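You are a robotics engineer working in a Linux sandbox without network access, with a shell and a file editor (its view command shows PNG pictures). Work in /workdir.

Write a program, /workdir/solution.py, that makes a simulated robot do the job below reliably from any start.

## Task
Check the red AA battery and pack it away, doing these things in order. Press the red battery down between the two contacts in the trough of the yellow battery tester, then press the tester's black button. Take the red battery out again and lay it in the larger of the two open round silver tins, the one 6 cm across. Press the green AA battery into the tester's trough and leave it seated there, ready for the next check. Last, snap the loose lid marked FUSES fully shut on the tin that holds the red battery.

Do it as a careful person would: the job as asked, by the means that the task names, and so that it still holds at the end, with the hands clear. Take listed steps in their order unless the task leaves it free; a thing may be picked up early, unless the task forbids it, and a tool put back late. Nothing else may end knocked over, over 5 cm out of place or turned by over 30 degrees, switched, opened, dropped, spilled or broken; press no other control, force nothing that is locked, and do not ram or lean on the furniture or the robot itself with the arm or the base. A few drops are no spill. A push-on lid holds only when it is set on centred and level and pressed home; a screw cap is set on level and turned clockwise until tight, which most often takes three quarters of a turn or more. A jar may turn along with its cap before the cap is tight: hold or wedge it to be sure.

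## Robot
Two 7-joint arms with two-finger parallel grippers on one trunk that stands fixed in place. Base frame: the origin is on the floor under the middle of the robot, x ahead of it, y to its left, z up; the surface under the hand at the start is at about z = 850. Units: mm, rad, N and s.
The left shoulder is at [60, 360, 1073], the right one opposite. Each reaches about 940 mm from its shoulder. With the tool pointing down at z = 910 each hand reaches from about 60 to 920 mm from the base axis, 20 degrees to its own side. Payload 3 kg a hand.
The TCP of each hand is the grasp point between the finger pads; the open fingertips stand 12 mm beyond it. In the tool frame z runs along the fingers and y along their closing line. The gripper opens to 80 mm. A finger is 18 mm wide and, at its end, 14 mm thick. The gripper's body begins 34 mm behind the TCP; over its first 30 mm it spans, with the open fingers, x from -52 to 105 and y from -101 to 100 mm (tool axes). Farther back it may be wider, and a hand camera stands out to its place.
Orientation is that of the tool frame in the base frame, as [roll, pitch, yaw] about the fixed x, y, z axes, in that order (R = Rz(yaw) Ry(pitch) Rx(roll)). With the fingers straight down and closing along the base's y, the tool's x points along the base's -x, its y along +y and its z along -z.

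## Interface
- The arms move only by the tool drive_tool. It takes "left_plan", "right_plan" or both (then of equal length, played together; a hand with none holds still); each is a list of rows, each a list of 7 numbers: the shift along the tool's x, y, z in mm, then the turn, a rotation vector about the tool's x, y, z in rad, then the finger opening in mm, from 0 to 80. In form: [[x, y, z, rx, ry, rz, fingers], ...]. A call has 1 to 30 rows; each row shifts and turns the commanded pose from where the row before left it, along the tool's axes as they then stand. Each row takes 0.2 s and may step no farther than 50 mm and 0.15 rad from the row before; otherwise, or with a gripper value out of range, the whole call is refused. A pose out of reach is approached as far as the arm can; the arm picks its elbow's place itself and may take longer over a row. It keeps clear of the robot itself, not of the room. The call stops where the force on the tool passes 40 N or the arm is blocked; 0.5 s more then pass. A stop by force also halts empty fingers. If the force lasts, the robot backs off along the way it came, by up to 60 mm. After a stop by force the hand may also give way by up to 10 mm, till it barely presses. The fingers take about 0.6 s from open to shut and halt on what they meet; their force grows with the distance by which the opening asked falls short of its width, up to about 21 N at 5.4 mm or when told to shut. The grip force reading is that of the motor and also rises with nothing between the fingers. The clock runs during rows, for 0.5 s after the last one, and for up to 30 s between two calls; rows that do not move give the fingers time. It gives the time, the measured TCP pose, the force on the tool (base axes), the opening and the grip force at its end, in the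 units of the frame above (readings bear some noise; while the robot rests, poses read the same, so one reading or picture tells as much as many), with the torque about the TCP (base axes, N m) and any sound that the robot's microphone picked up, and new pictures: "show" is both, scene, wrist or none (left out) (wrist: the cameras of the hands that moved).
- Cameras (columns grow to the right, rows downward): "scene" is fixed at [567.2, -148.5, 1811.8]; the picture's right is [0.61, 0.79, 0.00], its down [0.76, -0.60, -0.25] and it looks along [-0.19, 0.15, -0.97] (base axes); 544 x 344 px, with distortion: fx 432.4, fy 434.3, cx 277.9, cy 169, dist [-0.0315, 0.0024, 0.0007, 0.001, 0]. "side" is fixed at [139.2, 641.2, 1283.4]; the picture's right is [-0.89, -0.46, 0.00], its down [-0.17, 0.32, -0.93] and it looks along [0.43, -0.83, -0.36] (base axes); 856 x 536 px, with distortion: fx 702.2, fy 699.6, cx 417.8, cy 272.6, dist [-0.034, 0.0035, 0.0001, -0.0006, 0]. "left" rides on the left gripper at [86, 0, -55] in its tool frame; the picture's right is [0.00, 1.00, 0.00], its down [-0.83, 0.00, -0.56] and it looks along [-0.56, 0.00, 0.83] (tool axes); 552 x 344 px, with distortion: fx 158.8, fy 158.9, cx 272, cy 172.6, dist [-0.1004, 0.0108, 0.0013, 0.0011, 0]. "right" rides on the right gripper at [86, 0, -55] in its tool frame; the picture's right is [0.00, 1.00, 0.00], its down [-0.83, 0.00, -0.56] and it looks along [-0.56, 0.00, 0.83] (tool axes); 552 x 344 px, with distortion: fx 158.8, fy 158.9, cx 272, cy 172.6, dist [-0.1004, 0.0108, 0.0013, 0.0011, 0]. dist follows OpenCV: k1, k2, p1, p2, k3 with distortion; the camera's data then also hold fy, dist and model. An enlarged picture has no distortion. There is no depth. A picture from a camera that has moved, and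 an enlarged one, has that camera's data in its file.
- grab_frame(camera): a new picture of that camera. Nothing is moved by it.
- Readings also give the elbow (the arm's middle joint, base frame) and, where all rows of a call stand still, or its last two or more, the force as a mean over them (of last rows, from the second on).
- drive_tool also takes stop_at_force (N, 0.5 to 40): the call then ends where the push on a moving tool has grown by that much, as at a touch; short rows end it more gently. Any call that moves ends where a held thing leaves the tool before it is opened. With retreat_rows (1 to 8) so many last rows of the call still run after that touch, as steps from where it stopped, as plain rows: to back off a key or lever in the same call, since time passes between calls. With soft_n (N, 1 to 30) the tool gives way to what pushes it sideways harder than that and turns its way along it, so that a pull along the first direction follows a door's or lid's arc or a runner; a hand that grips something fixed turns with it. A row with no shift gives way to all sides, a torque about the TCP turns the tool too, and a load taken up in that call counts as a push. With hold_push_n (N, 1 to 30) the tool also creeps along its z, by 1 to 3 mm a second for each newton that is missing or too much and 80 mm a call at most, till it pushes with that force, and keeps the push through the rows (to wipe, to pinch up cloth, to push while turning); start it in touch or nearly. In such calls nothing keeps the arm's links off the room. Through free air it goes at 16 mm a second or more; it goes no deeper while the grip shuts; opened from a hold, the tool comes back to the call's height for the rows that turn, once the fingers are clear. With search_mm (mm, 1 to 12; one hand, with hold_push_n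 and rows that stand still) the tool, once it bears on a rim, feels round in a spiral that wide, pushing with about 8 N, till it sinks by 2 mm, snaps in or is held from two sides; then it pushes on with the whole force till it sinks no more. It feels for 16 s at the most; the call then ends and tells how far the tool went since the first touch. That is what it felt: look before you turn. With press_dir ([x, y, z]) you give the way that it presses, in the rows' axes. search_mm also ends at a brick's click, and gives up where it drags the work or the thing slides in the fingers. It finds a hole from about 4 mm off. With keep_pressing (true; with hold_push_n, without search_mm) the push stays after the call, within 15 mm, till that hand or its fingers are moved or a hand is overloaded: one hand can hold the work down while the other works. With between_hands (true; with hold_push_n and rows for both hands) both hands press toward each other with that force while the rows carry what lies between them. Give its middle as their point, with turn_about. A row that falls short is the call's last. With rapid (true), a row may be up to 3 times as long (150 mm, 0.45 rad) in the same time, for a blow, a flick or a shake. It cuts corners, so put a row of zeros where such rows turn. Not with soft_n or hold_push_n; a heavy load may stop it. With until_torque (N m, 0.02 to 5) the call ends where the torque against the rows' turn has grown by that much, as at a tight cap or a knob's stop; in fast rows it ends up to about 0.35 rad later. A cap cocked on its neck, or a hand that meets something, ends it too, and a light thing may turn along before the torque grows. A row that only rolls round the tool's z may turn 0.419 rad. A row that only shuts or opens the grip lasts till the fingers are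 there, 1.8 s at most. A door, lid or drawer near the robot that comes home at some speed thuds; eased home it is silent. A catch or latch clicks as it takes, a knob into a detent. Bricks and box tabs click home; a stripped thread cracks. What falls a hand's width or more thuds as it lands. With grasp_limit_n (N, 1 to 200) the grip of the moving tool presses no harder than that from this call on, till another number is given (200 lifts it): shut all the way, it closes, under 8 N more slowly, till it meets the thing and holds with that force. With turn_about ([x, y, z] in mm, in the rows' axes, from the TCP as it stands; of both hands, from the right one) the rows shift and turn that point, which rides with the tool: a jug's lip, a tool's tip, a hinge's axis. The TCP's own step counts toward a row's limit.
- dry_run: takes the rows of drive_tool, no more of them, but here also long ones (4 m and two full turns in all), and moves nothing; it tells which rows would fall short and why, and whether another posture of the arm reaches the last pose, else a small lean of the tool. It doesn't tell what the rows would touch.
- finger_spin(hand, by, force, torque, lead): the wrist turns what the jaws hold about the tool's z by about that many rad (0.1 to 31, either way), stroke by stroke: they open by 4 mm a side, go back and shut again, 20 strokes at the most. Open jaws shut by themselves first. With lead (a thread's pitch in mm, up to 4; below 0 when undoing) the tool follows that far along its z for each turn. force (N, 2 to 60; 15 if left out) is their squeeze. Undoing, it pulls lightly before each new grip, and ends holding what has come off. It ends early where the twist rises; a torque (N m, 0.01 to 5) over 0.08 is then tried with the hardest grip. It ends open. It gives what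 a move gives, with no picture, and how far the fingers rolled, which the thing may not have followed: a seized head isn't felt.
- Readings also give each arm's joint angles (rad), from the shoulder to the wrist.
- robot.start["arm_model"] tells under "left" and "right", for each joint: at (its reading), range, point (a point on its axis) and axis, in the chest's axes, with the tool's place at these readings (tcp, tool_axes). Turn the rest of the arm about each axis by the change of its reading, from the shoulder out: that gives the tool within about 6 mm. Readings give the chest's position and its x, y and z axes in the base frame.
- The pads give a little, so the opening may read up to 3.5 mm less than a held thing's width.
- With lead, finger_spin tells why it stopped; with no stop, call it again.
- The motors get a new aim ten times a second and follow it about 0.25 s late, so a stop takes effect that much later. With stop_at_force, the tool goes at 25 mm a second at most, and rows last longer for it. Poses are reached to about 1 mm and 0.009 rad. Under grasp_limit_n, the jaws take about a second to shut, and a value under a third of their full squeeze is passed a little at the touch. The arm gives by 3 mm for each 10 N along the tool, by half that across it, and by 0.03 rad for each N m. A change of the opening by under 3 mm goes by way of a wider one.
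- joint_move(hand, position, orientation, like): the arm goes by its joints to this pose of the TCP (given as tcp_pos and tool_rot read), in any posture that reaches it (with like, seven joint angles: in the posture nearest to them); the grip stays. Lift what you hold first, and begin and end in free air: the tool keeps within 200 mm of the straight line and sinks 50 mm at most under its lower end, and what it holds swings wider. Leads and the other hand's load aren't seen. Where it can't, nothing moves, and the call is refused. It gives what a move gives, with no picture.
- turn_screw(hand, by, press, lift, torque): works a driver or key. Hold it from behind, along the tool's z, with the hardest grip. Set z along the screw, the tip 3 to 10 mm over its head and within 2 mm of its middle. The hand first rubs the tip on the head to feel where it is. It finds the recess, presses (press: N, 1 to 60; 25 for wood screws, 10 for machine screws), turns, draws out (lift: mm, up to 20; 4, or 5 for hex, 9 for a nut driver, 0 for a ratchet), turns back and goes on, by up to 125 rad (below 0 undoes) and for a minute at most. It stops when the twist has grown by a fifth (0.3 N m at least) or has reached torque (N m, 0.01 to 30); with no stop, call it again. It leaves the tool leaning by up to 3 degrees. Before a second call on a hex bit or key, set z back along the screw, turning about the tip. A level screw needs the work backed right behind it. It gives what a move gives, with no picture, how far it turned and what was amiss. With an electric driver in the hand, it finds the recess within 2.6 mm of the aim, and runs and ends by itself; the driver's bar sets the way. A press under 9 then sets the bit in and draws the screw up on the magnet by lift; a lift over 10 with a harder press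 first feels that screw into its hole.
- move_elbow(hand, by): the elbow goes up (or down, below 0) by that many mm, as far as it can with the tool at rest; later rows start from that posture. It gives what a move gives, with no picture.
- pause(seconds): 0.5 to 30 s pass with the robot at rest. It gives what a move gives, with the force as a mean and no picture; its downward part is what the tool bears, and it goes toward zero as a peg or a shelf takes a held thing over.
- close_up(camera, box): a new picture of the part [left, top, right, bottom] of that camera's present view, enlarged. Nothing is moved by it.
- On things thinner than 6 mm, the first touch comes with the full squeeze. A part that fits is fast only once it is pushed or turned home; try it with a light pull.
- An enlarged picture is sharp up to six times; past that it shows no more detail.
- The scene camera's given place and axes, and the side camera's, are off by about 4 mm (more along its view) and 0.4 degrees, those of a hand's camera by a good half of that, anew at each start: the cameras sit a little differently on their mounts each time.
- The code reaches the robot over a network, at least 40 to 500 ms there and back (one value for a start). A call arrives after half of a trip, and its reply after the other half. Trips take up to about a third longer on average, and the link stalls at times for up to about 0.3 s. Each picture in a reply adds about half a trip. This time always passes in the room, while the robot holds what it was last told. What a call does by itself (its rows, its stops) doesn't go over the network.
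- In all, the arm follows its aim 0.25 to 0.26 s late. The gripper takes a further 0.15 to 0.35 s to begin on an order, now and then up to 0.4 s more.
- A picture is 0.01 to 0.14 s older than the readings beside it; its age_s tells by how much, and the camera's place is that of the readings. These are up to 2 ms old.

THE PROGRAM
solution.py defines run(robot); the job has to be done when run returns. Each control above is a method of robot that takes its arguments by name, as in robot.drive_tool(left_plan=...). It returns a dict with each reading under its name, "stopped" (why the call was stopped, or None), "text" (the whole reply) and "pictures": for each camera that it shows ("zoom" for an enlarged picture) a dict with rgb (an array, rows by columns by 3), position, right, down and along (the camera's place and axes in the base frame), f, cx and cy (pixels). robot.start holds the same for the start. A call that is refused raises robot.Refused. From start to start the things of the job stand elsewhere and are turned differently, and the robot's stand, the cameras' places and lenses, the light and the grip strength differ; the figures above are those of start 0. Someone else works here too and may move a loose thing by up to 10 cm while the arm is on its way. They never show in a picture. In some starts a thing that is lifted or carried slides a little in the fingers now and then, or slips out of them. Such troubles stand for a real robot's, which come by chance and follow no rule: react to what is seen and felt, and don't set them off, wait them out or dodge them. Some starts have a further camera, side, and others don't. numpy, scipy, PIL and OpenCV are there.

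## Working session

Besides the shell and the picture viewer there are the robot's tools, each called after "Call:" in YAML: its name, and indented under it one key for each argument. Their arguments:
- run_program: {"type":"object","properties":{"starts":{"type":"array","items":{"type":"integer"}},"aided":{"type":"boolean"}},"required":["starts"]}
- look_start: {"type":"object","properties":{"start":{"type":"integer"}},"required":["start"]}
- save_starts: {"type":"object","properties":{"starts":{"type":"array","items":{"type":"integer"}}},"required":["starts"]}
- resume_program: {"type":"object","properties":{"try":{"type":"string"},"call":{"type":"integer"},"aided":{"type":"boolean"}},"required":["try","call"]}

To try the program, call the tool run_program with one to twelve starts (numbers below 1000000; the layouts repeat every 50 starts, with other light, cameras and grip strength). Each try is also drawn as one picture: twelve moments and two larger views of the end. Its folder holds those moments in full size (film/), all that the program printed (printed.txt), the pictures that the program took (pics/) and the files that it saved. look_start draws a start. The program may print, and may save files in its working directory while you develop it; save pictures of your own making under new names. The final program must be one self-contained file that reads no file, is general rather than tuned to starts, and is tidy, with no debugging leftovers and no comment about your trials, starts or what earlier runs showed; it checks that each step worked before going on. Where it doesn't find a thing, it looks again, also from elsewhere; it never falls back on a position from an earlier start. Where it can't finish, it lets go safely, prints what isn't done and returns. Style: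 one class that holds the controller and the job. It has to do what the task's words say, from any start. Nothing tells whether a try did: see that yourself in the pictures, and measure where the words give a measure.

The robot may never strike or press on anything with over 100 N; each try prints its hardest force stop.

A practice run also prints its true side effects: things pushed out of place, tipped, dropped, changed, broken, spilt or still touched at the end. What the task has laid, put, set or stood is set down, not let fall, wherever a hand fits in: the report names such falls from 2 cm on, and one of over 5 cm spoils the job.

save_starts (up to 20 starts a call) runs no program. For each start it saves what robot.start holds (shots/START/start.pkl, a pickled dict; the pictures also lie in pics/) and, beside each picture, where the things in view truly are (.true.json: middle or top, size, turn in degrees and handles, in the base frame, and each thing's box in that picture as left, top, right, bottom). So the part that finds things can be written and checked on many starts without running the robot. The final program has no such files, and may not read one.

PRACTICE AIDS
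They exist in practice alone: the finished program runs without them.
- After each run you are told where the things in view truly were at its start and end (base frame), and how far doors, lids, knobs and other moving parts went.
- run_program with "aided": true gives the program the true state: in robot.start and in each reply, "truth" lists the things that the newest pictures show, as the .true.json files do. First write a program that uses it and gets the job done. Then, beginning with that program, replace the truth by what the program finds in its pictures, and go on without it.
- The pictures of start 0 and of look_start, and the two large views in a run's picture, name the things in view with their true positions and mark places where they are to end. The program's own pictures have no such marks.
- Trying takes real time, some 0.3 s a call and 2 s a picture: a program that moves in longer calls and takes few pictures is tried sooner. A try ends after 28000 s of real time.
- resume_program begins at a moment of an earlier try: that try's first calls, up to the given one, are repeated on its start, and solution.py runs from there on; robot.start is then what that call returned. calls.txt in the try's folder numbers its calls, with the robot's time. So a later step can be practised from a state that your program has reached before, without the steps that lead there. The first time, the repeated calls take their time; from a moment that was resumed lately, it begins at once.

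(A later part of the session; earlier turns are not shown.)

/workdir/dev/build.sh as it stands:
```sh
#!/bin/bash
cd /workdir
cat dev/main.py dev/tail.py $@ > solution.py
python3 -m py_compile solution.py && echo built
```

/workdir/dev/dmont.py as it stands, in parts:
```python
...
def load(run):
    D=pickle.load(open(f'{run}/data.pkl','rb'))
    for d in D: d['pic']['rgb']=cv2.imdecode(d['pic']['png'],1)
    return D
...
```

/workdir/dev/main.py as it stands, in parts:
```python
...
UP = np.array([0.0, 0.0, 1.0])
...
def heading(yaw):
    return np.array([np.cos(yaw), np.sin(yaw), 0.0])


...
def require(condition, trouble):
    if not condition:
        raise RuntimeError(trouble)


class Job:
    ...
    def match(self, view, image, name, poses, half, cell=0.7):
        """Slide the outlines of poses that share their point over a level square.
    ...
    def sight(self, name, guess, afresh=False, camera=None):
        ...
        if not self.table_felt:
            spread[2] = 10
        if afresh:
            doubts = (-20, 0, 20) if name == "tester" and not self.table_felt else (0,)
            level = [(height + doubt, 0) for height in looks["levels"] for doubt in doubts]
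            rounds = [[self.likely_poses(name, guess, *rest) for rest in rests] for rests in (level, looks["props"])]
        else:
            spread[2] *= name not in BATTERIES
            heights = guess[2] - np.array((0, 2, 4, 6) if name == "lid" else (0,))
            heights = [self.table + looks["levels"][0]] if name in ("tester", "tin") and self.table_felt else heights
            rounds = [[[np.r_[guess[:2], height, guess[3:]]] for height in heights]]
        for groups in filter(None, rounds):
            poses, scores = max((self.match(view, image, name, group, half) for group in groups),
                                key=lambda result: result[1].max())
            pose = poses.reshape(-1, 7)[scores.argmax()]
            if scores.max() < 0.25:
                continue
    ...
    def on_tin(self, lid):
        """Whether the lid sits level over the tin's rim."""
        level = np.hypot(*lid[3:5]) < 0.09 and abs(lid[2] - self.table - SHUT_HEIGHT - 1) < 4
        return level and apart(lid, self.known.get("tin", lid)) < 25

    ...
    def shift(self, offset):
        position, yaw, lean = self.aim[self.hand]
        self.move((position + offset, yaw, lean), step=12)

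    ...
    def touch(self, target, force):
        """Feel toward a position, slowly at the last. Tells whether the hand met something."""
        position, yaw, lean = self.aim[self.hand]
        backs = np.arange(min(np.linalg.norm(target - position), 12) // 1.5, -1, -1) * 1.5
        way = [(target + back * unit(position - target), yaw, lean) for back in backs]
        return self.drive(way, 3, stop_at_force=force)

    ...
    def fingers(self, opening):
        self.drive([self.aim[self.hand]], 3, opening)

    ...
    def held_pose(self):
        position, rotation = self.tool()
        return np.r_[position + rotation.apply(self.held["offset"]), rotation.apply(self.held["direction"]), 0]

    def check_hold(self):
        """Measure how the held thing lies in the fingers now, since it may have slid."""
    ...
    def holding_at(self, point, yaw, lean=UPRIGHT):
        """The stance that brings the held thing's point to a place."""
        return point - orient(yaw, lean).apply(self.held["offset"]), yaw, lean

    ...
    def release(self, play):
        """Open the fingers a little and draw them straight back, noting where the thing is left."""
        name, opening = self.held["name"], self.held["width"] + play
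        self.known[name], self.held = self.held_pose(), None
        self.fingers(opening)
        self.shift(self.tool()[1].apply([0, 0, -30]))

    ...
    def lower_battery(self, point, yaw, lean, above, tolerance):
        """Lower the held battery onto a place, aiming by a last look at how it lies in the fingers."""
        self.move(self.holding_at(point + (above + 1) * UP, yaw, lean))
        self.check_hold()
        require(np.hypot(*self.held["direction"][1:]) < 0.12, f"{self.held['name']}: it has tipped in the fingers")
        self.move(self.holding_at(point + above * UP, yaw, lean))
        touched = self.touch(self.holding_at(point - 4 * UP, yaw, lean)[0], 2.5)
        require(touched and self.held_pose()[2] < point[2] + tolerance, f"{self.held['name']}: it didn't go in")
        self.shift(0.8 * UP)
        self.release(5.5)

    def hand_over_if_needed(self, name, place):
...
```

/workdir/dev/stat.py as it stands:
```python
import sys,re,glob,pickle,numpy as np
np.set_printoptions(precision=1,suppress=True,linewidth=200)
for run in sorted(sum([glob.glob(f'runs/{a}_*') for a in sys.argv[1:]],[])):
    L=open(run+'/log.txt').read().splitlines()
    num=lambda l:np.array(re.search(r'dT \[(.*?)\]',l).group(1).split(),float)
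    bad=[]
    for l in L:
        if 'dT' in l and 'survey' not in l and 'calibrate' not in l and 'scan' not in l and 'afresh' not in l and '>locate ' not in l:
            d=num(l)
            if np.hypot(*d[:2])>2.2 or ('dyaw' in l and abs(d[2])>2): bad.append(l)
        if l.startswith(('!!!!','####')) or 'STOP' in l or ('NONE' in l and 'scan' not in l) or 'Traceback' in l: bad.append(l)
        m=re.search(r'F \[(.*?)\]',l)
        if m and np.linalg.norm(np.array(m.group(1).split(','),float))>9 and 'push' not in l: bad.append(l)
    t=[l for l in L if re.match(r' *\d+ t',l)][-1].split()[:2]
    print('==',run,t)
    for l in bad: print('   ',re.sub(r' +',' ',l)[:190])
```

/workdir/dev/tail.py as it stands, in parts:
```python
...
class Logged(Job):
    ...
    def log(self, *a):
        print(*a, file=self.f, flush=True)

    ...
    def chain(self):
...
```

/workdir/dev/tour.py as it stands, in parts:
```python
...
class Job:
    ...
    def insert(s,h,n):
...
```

```bash
cd /workdir; python3 dev/stat.py 020; grep -n -B22 -A25 "didn't go in" runs/020_start22/log.txt | cut -c1-230
```

```text
== runs/020_start15 ['150', 't207.1']
== runs/020_start22 ['173', 't273.7']
    !!!! RuntimeError("red: it didn't go in")
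     88 sight pack_red>in_tin tin afresh NONE at [647.73 139.78 856.87] -1 
== runs/020_start27 ['153', 't221.0']
== runs/020_start3 ['153', 't225.1']
== runs/020_start4 ['145', 't201.2']
== runs/020_start5 ['155', 't219.9']
== runs/020_start59 ['153', 't203.9']
== runs/020_start60 ['163', 't243.5']
     36 sight test_red>seat>take_battery>refresh red NONE at [547.06 305.27 856.52] -1 
    !!!! RuntimeError('red: it has been moved')
    !!!! RuntimeError("lid: it doesn't sit on the tin")
73- 62    sight pack_red>take_battery>is_seated>refresh tester   [715.81  31.02 874.8    1.    -0.     0.     0.05] 1.0 dT [-0.24  0.25 12.8 ]
74- 63 t89.1 l pack_red>take_battery>travel>move>drive rows12 [647.6, 20.7, 917.9] F [-0.2, 0.3, -0.1] w 23.1 
75-       err [ 0.8  -0.62 -1.44] 0.004
76- 64    sight pack_red>take_battery>refresh red   [663.56  20.58 868.75   0.01   1.    -0.01   0.22] 0.97 dT [ 0.56 -0.42 -0.25] dyaw -0.4 tilt 13
77- 65 t93.7 l pack_red>take_battery>touch>drive rows19 [657.9, 21.8, 880.9] F [0.6, 0.2, 0.3] w 23.1 TOUCH 17
78- 66 t95.1 l pack_red>take_battery>grasp>fingers>drive rows1 [657.9, 21.7, 880.9] F [-0.6, 0.0, 0.8] w 13.0 
79-       hold [-0.46  0.   11.99] [1. 0. 0.]
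80- 67 t96.8 l pack_red>take_battery>grip_deeper>to_shelf>set_down>travel>move>drive rows5 [689.3, 19.6, 904.6] F [-0.3, -0.2, 0.0] w 13.0 
81- 68 t99.5 l pack_red>take_battery>grip_deeper>to_shelf>set_down>touch>drive rows10 [689.3, 18.3, 893.3] F [0.3, -0.2, -0.4] w 13.0 TOUCH 10
82- 69 t100.9 l pack_red>take_battery>grip_deeper>fingers>drive rows1 [688.4, 19.0, 893.5] F [0.0, 0.7, 0.3] w 17.8 
83- 70 t102.5 l pack_red>take_battery>grip_deeper>touch>drive rows4 [688.6, 18.8, 889.7] F [0.6, -0.1, 0.7] w 17.8 
84- 71 t103.8 l pack_red>take_battery>grip_deeper>grasp>fingers>drive rows1 [688.6, 18.7, 889.8] F [0.1, 0.0, -0.2] w 13.2 
85-       hold [-0.85  0.    8.35] [1. 0. 0.]
86- 72    sight pack_red>take_battery>grip_deeper>check_hold red   [688.89  19.36 881.45   0.02   1.    -0.     0.01] 0.9 dT [-0.11  0.36  0.45] dyaw -0.9 tilt 11
87-       hold [-0.85  0.    9.44] [1.   0.02 0.  ]
88- 73 t108.0 l pack_red>approach>travel>move>drive rows15 [528.8, -169.2, 902.5] F [0.2, 0.2, -0.2] w 13.2 
89- 74    sight pack_red>approach>refresh tin   [ 532.51 -166.36  874.2     0.      0.      1.     -0.11] 0.66 dT [ 0.51  0.64 12.2 ]
90- 75 t110.3 l pack_red>lower_battery>move>drive rows2 [532.9, -165.1, 897.1] F [-0.7, 0.3, -0.7] w 13.2 
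91- 76    sight pack_red>lower_battery>check_hold red   [ 533.38 -166.17  887.66    0.01    1.     -0.02    0.32] 0.92 dT [ 0.38 -1.17 -1.34] dyaw -0.3 tilt 11
92-       hold [-0.85  0.    9.27] [1.   0.01 0.02]
93- 77 t111.9 l pack_red>lower_battery>move>drive rows2 [533.1, -165.0, 896.2] F [0.3, 0.6, -1.6] w 13.2 
94- 78 t113.5 l pack_red>lower_battery>touch>drive rows14 [532.8, -164.5, 889.5] F [0.0, -0.5, 0.3] w 13.2 TOUCH 4
95:!!!! RuntimeError("red: it didn't go in")
96- 79 t118.8 l let_go>put_back>set_down>travel>move>drive rows19 [646.5, 139.6, 899.8] F [0.2, 0.9, 0.6] w 13.2 
97-       err [-1.1  -1.21 -2.37] 0.004
98- 80 t123.0 l let_go>put_back>set_down>touch>drive rows18 [647.4, 139.3, 865.8] F [-0.6, 0.5, 0.6] w 13.2 TOUCH 17
99- 81 t124.6 l let_go>put_back>release>fingers>drive rows1 [647.5, 139.3, 865.8] F [-0.2, 0.0, -0.2] w 19.2 
100- 82 t126.2 l let_go>put_back>release>shift>move>drive rows4 [646.5, 140.0, 895.7] F [-0.2, -0.2, 0.4] w 19.2 
101- 83 t128.2 l let_go>open_up>lift_clear>drive rows2 [645.2, 140.0, 925.5] F [-0.2, 0.0, -0.1] w 20.2 
102-       err [-1.88  0.46  0.3 ] 0.005
103- 84 t131.5 l pack_red>locate>travel>move>drive rows13 [690.2, 93.6, 950.3] F [-1.4, 0.1, 0.7] w 79.5 
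104-       err [1.58 0.69 0.1 ] 0.002
105- 85    sight pack_red>locate red afresh  [648.02 139.91 856.02   0.45   0.89   0.     0.03] 0.93 dT [ 1.02 -0.09 -0.98] dyaw 0.1 tilt 13
106- 86 t133.7 l pack_red>locate>travel>move>drive rows3 [710.5, 145.1, 950.3] F [-0.6, 0.2, -0.2] w 79.5 
107-       err [ 2.11 -0.21  0.1 ] 0.003
108- 87    sight pack_red>locate red   [647.72 139.42 856.02   0.47   0.88  -0.07   0.16] 0.95 dT [ 0.72 -0.58 -0.98] dyaw -0.8 tilt 13
109-       stereo red [647.73 139.78 856.87   0.46   0.89  -0.02   0.05] 0.93 dT [ 0.73 -0.22 -0.13] dyaw -0.2 tilt 13
110- 88    sight pack_red>in_tin tin afresh  NONE at [647.73 139.78 856.87] -1 
111- 89 t138.1 l pack_red>take_battery>travel>move>drive rows14 [646.1, 140.8, 907.7] F [0.9, 0.3, -0.5] w 24.9 
112-       err [-1.63  1.02 -1.17] 0.005
113- 90    sight pack_red>take_battery>refresh red   [647.83 139.36 856.87   0.45   0.89  -0.01   0.18] 0.98 dT [ 0.83 -0.64 -0.13] dyaw -0.0 tilt 13
114- 91 t143.1 l pack_red>take_battery>touch>drive rows19 [646.9, 140.2, 865.0] F [-1.0, -0.2, 0.0] w 24.9 
115- 92 t144.4 l pack_red>take_battery>grasp>fingers>drive rows1 [646.9, 140.2, 865.0] F [0.2, -0.4, 0.5] w 12.9 
116-       hold [-0.02  0.    8.13] [1.   0.   0.02]
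117- 93 t149.2 l pack_red>approach>travel>move>drive rows20 [532.1, -166.2, 901.7] F [0.9, 0.7, -0.2] w 12.9 
118- 94    sight pack_red>approach>refresh tin   [ 533.3  -165.47  874.2     0.      0.      1.      0.09] 0.59 dT [ 1.3   1.53 12.2 ]
119- 95 t150.8 l pack_red>lower_battery>move>drive rows2 [534.2, -166.1, 895.8] F [0.0, 0.8, 0.1] w 12.9 
120- 96    sight pack_red>lower_battery>check_hold red   [ 533.94 -167.49  887.67    0.46    0.89   -0.02    0.58] 0.92 dT [-0.06 -1.49 -0.33] dyaw -0.5 tilt 12
```

```bash
cd /workdir; grep -n -B24 -A40 "doesn't sit" runs/020_start60/log.txt | cut -c1-230
```

```text
166-129 t190.5 l shut_tin>take_lid>travel>move>drive rows4 [542.6, -157.8, 912.3] F [0.9, 1.3, -0.5] w 79.8 
167-       err [2.46 2.8  0.52] 0.006
168-130    sight shut_tin>take_lid>refresh lid   [ 540.35 -160.73  859.84    0.01   -0.      1.      0.4 ] 1.0 dT [ 0.35 -0.73  3.84]
169-131 t196.1 l shut_tin>take_lid>touch>drive rows21 [539.6, -161.2, 863.4] F [0.5, -0.2, 1.2] w 79.8 
170-132 t198.2 l shut_tin>take_lid>grasp>fingers>drive rows1 [539.6, -161.3, 863.3] F [-0.1, -0.4, -1.0] w 62.2 
171-       hold [0.17 0.   3.51] [ 0.01 -0.   -1.  ]
172-133 t200.8 l shut_tin>hook_lid>approach>travel>move>drive rows9 [477.1, -86.1, 912.3] F [0.0, 0.0, -0.2] w 62.2 
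173-       err [-1.63 -1.78  0.27] 0.004
174-134    sight shut_tin>hook_lid>approach>refresh tin   [450.5  -55.08 874.3    0.     0.     1.    -0.05] 0.92 dT [-0.5  -0.08 12.3 ]
175-135    sight shut_tin>hook_lid>check_hold lid   [476.67 -86.18 909.53   0.    -0.01   1.    -0.  ] 0.88 dT [-0.33 -0.18  4.53]
176-       hold [ 0.23 -0.    2.77] [-0.01 -0.   -1.  ]
177-136 t203.3 l shut_tin>hook_lid>move>drive rows4 [443.6, -49.8, 903.6] F [-0.4, -0.2, -0.5] w 62.2 
178-137    sight shut_tin>hook_lid>check_hold lid   [443.52 -50.23 901.21  -0.12   0.13   0.98  -0.  ] 0.92 dT [-0.48 -0.23  4.21]
179-       hold [ 0.19 -0.    2.39] [-0.01  0.   -1.  ]
180-138 t208.6 l shut_tin>hook_lid>drive rows20 [455.3, -60.6, 884.7] F [0.2, -0.2, -0.2] w 62.2 
181-139 t210.6 l shut_tin>hook_lid>touch>drive rows7 [455.8, -60.4, 877.9] F [-0.3, 0.6, 1.1] w 62.2 TOUCH 6
182-140 t212.1 l shut_tin>hook_lid>release>fingers>drive rows1 [455.7, -60.4, 877.9] F [-0.1, -0.2, 0.3] w 73.4 
183-141 t213.7 l shut_tin>hook_lid>release>shift>move>drive rows4 [454.7, -60.3, 907.1] F [-0.5, 0.8, -0.3] w 73.4 
184-142 t215.3 l shut_tin>locate>travel>move>drive rows4 [474.2, -118.6, 949.6] F [0.1, 1.0, 0.2] w 80.0 
185-       err [ 1.19  0.92 -0.7 ] 0.006
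186-143    sight shut_tin>locate lid afresh  [455.06 -60.59 877.21   0.02  -0.01   1.    -0.  ] 0.93 dT [-0.94 -0.59  6.21]
187-144 t217.2 l shut_tin>locate>travel>move>drive rows3 [513.5, -81.0, 949.8] F [0.0, 0.0, 0.1] w 80.0 
188-145    sight shut_tin>locate lid   [456.45 -58.05 874.28   0.06   0.27   0.96  -0.  ] 1.0 dT [0.45 1.95 3.28]
189-       stereo lid [455.59 -59.57 873.65  -0.04   0.1    0.99   0.56] 0.8 dT [-0.41  0.43  2.65]
190:!!!! RuntimeError("lid: it doesn't sit on the tin")
191-146 t218.8 l let_go>open_up>lift_clear>drive rows1 [513.3, -81.2, 949.9] F [-0.5, 0.1, -0.2] w 80.0 
192-147 t220.2 l shut_tin>locate>travel>move>drive rows3 [470.6, -120.6, 950.7] F [-0.2, -0.3, -0.1] w 80.0 
193-       err [-2.34 -1.81  0.4 ] 0.007
194-148    sight shut_tin>locate lid afresh  [455.11 -60.76 876.86   0.02  -0.02   1.    -0.  ] 0.91 dT [-0.89 -0.76  5.86]
195-149 t222.1 l shut_tin>locate>travel>move>drive rows3 [512.5, -81.0, 950.6] F [-0.2, -0.6, 0.2] w 80.0 
196-150    sight shut_tin>locate lid   [456.26 -58.   874.52   0.06   0.24   0.97  -0.  ] 1.0 dT [0.26 2.   3.52]
197-       stereo lid [456.06 -60.24 873.97   0.01   0.04   1.     0.54] 0.77 dT [ 0.06 -0.24  2.97]
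198-151 t224.3 l shut_tin>travel>move>drive rows4 [455.9, -58.6, 892.9] F [0.1, 0.8, 0.2] w 0.0 
199-       err [-0.16  1.64 -1.07] 0.004
200-152 t226.4 l shut_tin>touch>drive rows8 [458.0, -60.2, 888.6] F [0.6, 0.2, 0.2] w 0.0 TOUCH 7 heard: snap
201-153 t230.2 l shut_tin>push>drive rows15 [459.0, -61.9, 888.0] F [-2.1, 3.0, 23.4] w 0.0 
202-154 t231.8 l shut_tin>shift>move>drive rows4 [458.1, -60.3, 906.2] F [-0.1, 0.3, -0.1] w 0.0 
203-       err [ -0.9   1.6 -11.8] 0.005
204-155 t233.0 l shut_tin>shift>move>drive rows2 [458.9, -62.0, 918.0] F [0.4, 0.7, -0.1] w 0.0 
205-156 t235.2 l confirm_green>locate>travel>move>drive rows7 [602.2, 73.5, 948.1] F [-0.2, -0.4, -0.2] w 80.3 
206-       err [ 2.47  3.74 -2.2 ] 0.005
207-157 t236.3 l confirm_green>locate>travel>move>drive rows2 [597.7, 68.5, 950.8] F [0.9, 0.2, 0.1] w 80.3 
208-       err [-2.03 -1.26  0.5 ] 0.004
209-158    sight confirm_green>locate green afresh  [563.88 116.94 867.03  -0.01  -1.     0.02  -0.18] 0.93 dT [ 0.88 -0.06 -1.97] dyaw -0.6 tilt 13
210-159 t238.7 l confirm_green>locate>travel>move>drive rows3 [621.1, 120.2, 950.6] F [-0.1, 0.1, 0.2] w 80.3 
211-       err [-2.87 -0.04  0.3 ] 0.004
212-160    sight confirm_green>locate green   [563.78 116.76 867.03  -0.01  -1.     0.02  -0.08] 0.97 dT [ 0.78 -0.24 -1.97] dyaw -0.3 tilt 13
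213-       stereo green [563.75 116.92 867.36  -0.01  -1.     0.02  -0.14] 0.93 dT [ 0.75 -0.08 -1.64] dyaw -0.3 tilt 13
214-161    sight confirm_green>is_seated>refresh tester   [616.69 130.04 874.9    1.    -0.     0.    -0.03] 1.0 dT [-0.34  0.18 12.9 ]
215-162 t242.3 l withdraw>park>travel>move>drive rows10 [426.9, 397.4, 1090.6] F [-0.2, -0.7, 1.2] w 80.3 
216-       err [-3.1 -2.6  0.3] 0.002
217-163 t243.5 l withdraw>park>travel>move>drive rows2 [430.6, 400.1, 1090.0] F [0.5, 0.1, 0.5] w 80.3 
```

```bash
cd /workdir; cat dev/pics.py; python3 dev/pics.py 020_start60 143 145 148 150; cp dev/m1.png dev/m2.png; python3 dev/pics.py 020_start22 74 76 94 96; sed -n 76,82p runs/020_start22/calls.txt | cut -c1-400
```

```text
import sys,glob,os,json
import numpy as np, cv2
def table(run):
    calls=[int(l.split()[0]) for l in open(f'runs/{run}/calls.txt') if 'close_up' in l or 'grab_frame' in l]
    files=[f for f in sorted(glob.glob(f'runs/{run}/pics/*.png'),key=lambda f:int(os.path.basename(f).split('_')[0])) if not os.path.basename(f).startswith('000')]
    return dict(zip(calls,files))
def picture(run,n):
    f=table(run)[n]; d=json.load(open(f[:-4]+'.json')); d['rgb']=cv2.imread(f)[...,::-1].copy(); return d
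if __name__=='__main__':
    sys.path.insert(0,'dev'); from dmont import sheet
    run=sys.argv[1]; ns=[int(a) for a in sys.argv[2:]]
    sheet([(str(n),picture(run,n)['rgb']) for n in ns],'dev/m1.png',min(4,len(ns)),400,400)
76 110.5 s close_up
77 111.9 s drive_tool
78 113.5 s drive_tool
79 118.8 s drive_tool
80 123.0 s drive_tool
81 124.6 s drive_tool
82 126.2 s drive_tool
```

View /workdir/dev/m2.png

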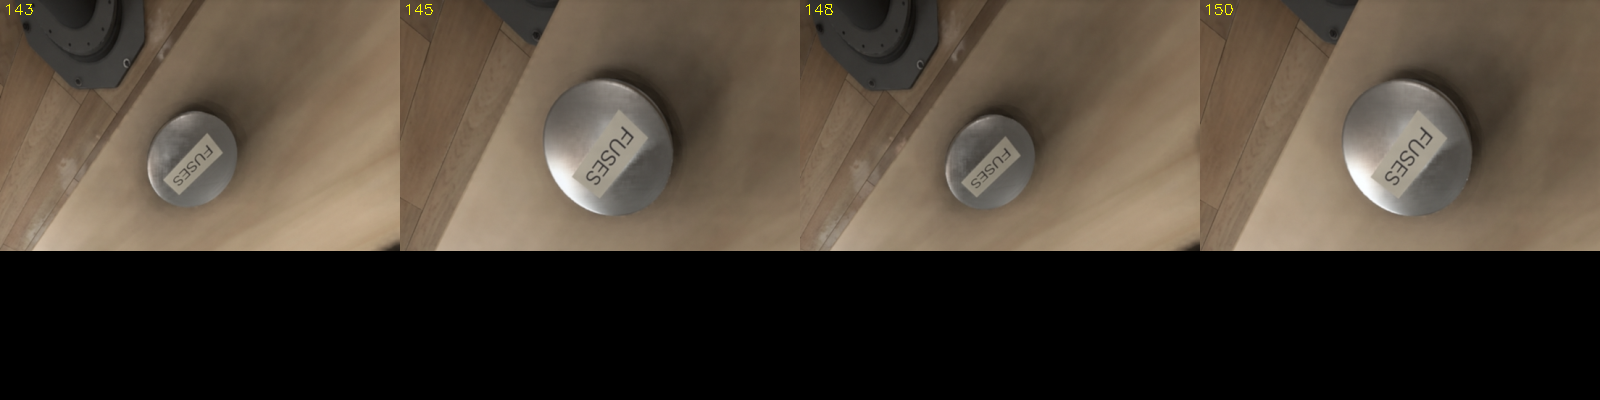

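View /workdir/dev/m1.png

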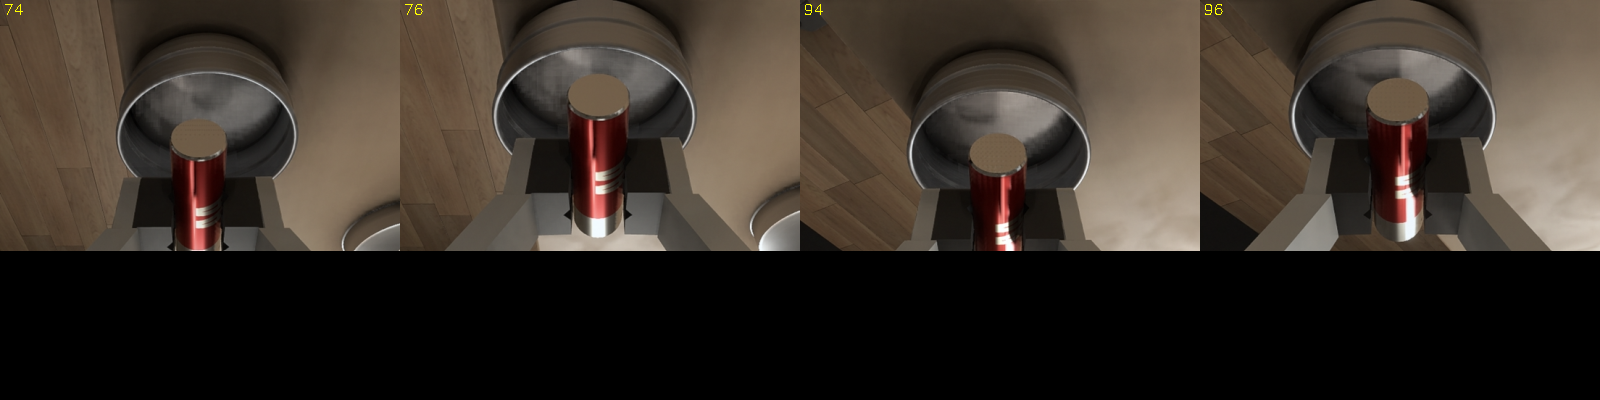

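```bash
cd /workdir; cat > dev/t_tin.py <<'E'
import glob,pickle,re,sys,numpy as np
sys.path.insert(0,'dev')
np.set_printoptions(precision=1,suppress=True,linewidth=200)
for run in sorted(glob.glob('runs/01[5-9]_*')+glob.glob('runs/0[2-9]?_*')):
    try: D=pickle.load(open(run+'/data.pkl','rb'))
    except Exception as e: continue
    L=open(run+'/log.txt').read().splitlines()
    for d in D:
        if d['chain'].startswith('pack_red>lower_battery') and d['pose'] is not None and d['bats']:
            b=min(d['bats'],key=lambda t:np.linalg.norm(np.array(t['centre'])-d['pose'][:3]))
            tin=np.array(d['truth']['fuse tin']['centre'],float)
            off=np.array(b['centre'])-d['tool'][0]
            ax=np.array([np.cos(np.radians(b['yaw'])),np.sin(np.radians(b['yaw'])),0])
            out=[]
            for k in (1,2):
                l=[l for l in L if re.match(r' *%d t'%(d['n']+k),l)][0]
                p=np.array(re.search(r'rows\d+ \[(.*?)\]',l).group(1).split(','),float)
                e=p+off-tin
                out.append(np.array([e@ax,e@np.cross([0,0,1],ax),p[2]]))
            print(run[5:].ljust(14),*out,'hold',d['held']['offset'],l[l.index('] F')+2:])
E
python3 dev/t_tin.py
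```

```text
Traceback (most recent call last):
  File "/workdir/dev/t_tin.py", line 9, in <module>
    if d['chain'].startswith('pack_red>lower_battery') and d['pose'] is not None and d['bats']:
       ~^^^^^^^^^
KeyError: 'chain'
```

```bash
cd /workdir; sed -i "s/if d\['chain'\]/if d.get('chain','')/" dev/t_tin.py; python3 dev/t_tin.py
```

```text
017_start0     [  1.   -0.  894.4] [  0.8   0.2 868.1] hold [ 0.3 -0.   7.2] F [-0.2, 0.5, 0.9] w 13.5 TOUCH 13
017_start1     [ -2.6   1.1 893.1] [  0.5  -0.5 868.2] hold [-0.5  0.   8.3] F [0.3, 0.1, 0.4] w 13.0 TOUCH 14
017_start15    [ -0.1  -0.  894. ] [ -0.5  -1.1 868.7] hold [0.5 0.  6.6] F [0.5, 0.0, 0.2] w 12.6 TOUCH 13
017_start27    [  0.9   0.3 893.2] [  0.6   1.1 868.9] hold [ 0.5 -0.   7.8] F [0.3, -0.2, 0.7] w 13.2 TOUCH 13
017_start4     [  1.1   1.  893.7] [  1.    0.8 869. ] hold [-0.1  0.   7.8] F [0.0, 0.1, 0.3] w 13.2 TOUCH 14
017_start6     [  0.7  -1.  894.9] [  1.1  -0.1 869.2] hold [-0.6  0.   8.7] F [0.4, 0.6, 1.2] w 13.3 TOUCH 14
018_start2     [  1.    0.1 895.5] [  0.3   0.4 869.4] hold [-2.2 -0.   8.4] F [0.4, 0.9, 0.8] w 13.2 TOUCH 13
018_start23    [  1.1   1.1 894.1] [  1.    0.7 869. ] hold [-0.3  0.   7.7] F [-0.2, -0.2, -0.2] w 13.3 TOUCH 13
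018_start29    [ -0.    0.9 893.6] [ -0.    0.9 869.1] hold [-0.7  0.   7.3] F [0.5, -0.6, 0.6] w 13.4 TOUCH 14
018_start3     [  0.8   1.  893.1] [  1.4   0.1 868.1] hold [-0.9  0.   7. ] F [-0.3, -0.3, 0.2] w 13.3 TOUCH 14
018_start55    [ -0.4  -0.8 896.5] [  0.2   0.2 872.5] hold [-0.1  0.   8. ] F [-0.1, -0.5, -0.7] w 13.4 TOUCH 14
018_start57    [  0.6  -0.1 893.3] [  1.2   0.1 868.3] hold [-0.4  0.   7.2] F [0.2, -0.8, -0.2] w 13.1 TOUCH 14
018_start58    [  0.5   0.8 893.3] [  0.4  -0.3 868.5] hold [0.3 0.  7.4] F [-0.3, -0.5, 0.4] w 13.1 TOUCH 13
018_start59    [ -0.9   0.8 893.7] [ -0.5   0.5 869.3] hold [-0.1  0.   7.7] F [-1.1, 0.6, 0.9] w 13.0 TOUCH 13
018_start60    [ -0.3   0.4 894.3] [ -0.9   0.8 868.5] hold [1.6 0.  7.8] F [0.1, -1.5, 1.0] w 13.1 TOUCH 13
019_start11    [  0.9  -0.4 894.2] [ -0.   -0.3 869.4] hold [-0.4 -0.   7.4] F [-0.6, -0.5, 1.2] w 13.0 TOUCH 13
019_start13    [ -0.8   1.5 893. ] [  0.3   1.  867.8] hold [-0.4 -0.   6.6] F [0.5, 0.2, 0.6] w 13.3 TOUCH 13
019_start22    [  2.   -1.3 894. ] [  1.   -0.3 868.3] hold [-1.1 -0.   7.9] F [-1.0, -0.2, 0.1] w 13.1 TOUCH 14
020_start15    [  0.1  -0.2 893.5] [  0.8  -0.1 868.1] hold [0.4 0.  6.1] F [-0.4, 0.1, 0.4] w 13.0 TOUCH 14
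020_start22    [  2.1  -1.2 896.2] [  2.6  -0.9 889.5] hold [-0.9  0.   9.4] F [0.0, -0.5, 0.3] w 13.2 TOUCH 4
020_start22    [  1.6   0.1 893.2] [  2.4   0.3 868.7] hold [-0.   0.   8.1] F [0.0, 0.5, -0.5] w 12.9 TOUCH 13
020_start27    [ -0.3   0.  894.4] [  0.2  -0.3 869. ] hold [ 0.7 -0.   7.8] F [0.0, 0.6, 0.3] w 13.4 TOUCH 13
020_start3     [  2.2  -1.  894. ] [  3.   -0.3 868.6] hold [-1.  -0.   8.2] F [0.0, 0.0, 1.4] w 13.2 TOUCH 13
020_start4     [ -0.9   0.  894.5] [ -0.5   0.2 868.5] hold [0.3 0.  7.1] F [-0.6, 0.3, 1.2] w 13.3 TOUCH 14
020_start5     [ -0.    0.1 893. ] [ -0.5  -0.5 867.7] hold [-0.6 -0.   6.8] F [0.5, -0.9, 0.0] w 13.2 TOUCH 13
020_start59    [ -1.   -0.2 893.3] [ -0.1   0.8 868.6] hold [-0.1  0.   7.3] F [-0.8, 0.4, 1.2] w 13.2 TOUCH 14
020_start60    [ -1.    0.2 892.7] [ -0.3   0.4 867.9] hold [-1.3  0.   7.2] F [0.5, -0.2, 0.0] w 13.6 TOUCH 13
```

```bash
cd /workdir; cat > dev/t_hold.py <<'E'
import glob,pickle,re,sys,numpy as np
np.set_printoptions(precision=2,suppress=True,linewidth=200)
R=[];T=[]
for run in sorted(glob.glob('runs/01[7-9]_*')+glob.glob('runs/0[2-9]?_*')):
    try: D=pickle.load(open(run+'/data.pkl','rb'))
    except Exception as e: continue
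    for d in D:
        if d['pose'] is None or not d['bats']: continue
        pos,rot=d['tool']; ahead=rot.apply([1,0,0])
        if 'check_hold' in d['chain'] and d['name']!='lid':
            b=min(d['bats'],key=lambda t:np.linalg.norm(np.array(t['centre'])-d['pose'][:3]))
            true=rot.inv().apply(np.array(b['centre'])-pos)
            R.append((np.sign(d['held']['direction'][0]),d['held']['offset'][0]-true[0],rot.inv().apply(d['pose'][:3]-pos)[0]-true[0],true[1],d['held']['offset'][2]-true[2]))
        if d['chain'].startswith('pack_red>approach') :
            e=d['pose'][:3]-d['truth']['fuse tin']['centre']
            T.append((*rot.inv().apply(e)[:2],d['share']))
R=np.array(R);T=np.array(T)
for s in(1,-1):
    r=R[R[:,0]==s]; print(s,len(r),'mean',r.mean(0),'sd',r.std(0))
print('tin',len(T),T.mean(0),T.std(0),T.min(0))
E
python3 dev/t_hold.py
```

```text
1 45 mean [ 1.   -0.24 -0.24  0.03  0.14] sd [0.   0.53 0.53 0.31 0.69]
-1 64 mean [-1.    0.52  0.52  0.1  -0.1 ] sd [0.   0.63 0.63 0.28 0.81]
tin 35 [0.81 0.14 0.76] [0.5  0.37 0.09] [-0.   -0.49  0.58]
```

```bash
cd /workdir; python3 - <<'E'
s=open('dev/main.py').read()
def rep(old,new):
    global s
    assert s.count(old)==1,old
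    s=s.replace(old,new)
rep('''(0, 2, 4, 6) if name == "lid" else (0,))''','''(0, 2, 4, 6) if name == "lid" and self.held else (0,))''')
rep('''level = np.hypot(*lid[3:5]) < 0.09 and''','''level = np.hypot(*lid[3:5]) < 0.13 and''')
rep('''        self.move(self.holding_at(point + (above + 1) * UP, yaw, lean))
        self.check_hold()
        require(np.hypot(*self.held["direction"][1:]) < 0.12, f"{self.held['name']}: it has tipped in the fingers")
        self.move(self.holding_at(point + above * UP, yaw, lean))
        touched = self.touch(self.holding_at(point - 4 * UP, yaw, lean)[0], 2.5)
        require(touched and self.held_pose()[2] < point[2] + tolerance, f"{self.held['name']}: it didn't go in")
        self.shift(0.8 * UP)
        self.release(5.5)
''','''        name = self.held["name"]
        for nudge in (0, 2, -2):
            aim = point + nudge * heading(yaw)
            self.move(self.holding_at(aim + (above + 1) * UP, yaw, lean))
            self.check_hold()
            require(np.hypot(*self.held["direction"][1:]) < 0.12, f"{name}: it has tipped in the fingers")
            self.move(self.holding_at(aim + above * UP, yaw, lean))
            require(self.touch(self.holding_at(aim - 4 * UP, yaw, lean)[0], 2.5), f"{name}: nothing was felt under it")
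            if self.held_pose()[2] < point[2] + tolerance:
                self.shift(0.8 * UP)
                self.release(5.5)
                return
        raise RuntimeError(f"{name}: it didn't go in")
''')
open('dev/main.py','w').write(s)
E
cat > dev/faults2.py <<'E'


class Faulty(Logged):
    """Drops carried things at random points of their real path."""
    def __init__(self, robot):
        super().__init__(robot)
        self.rng = np.random.default_rng(int(robot.start["pictures"]["scene"]["rgb"].sum()) + SEED)
        self.dropped = set()
        self.stage = 0

    def move(self, *way, step=20, opening=None):
        key = self.held and (self.held["name"], self.chain().split(">")[0])
        if key and key not in self.dropped and "let_go" not in key[1] and self.rng.uniform() < CHANCE:
            stances = [self.aim[self.hand]] + list(way)
            lengths = np.r_[0, np.cumsum([np.linalg.norm(b[0] - a[0]) + 1e-3 for a, b in zip(stances, stances[1:])])]
            if lengths[-1] > 8:
                self.dropped.add(key)
                s = lengths[-1] * self.rng.uniform(*PART)
                k = int(np.searchsorted(lengths, s))
                u = (s - lengths[k - 1]) / (lengths[k] - lengths[k - 1])
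                at = tuple(a + u * (b - a) for a, b in zip(stances[k - 1], stances[k]))
                super().move(*stances[1:k], at, step=step)
                self.log("#### DROP", key, self.chain(), "at", at[0], "goal", way[-1][0])
                held, self.held = self.held, None
                self.fingers(held["width"] + 4)
                self.held = held
                self.fingers(0)
        super().move(*way, step=step, opening=opening)


def run(robot):
    job = Faulty(robot)
    try:
        job.run()
    finally:
        import pickle
        pickle.dump(job.data, open("data.pkl", "wb"))
E
echo "SEED=0; CHANCE=0.6; PART=(0.1,1)" > dev/cfg2.py; dev/build.sh dev/faults2.py dev/cfg2.py
```

```text
built
```

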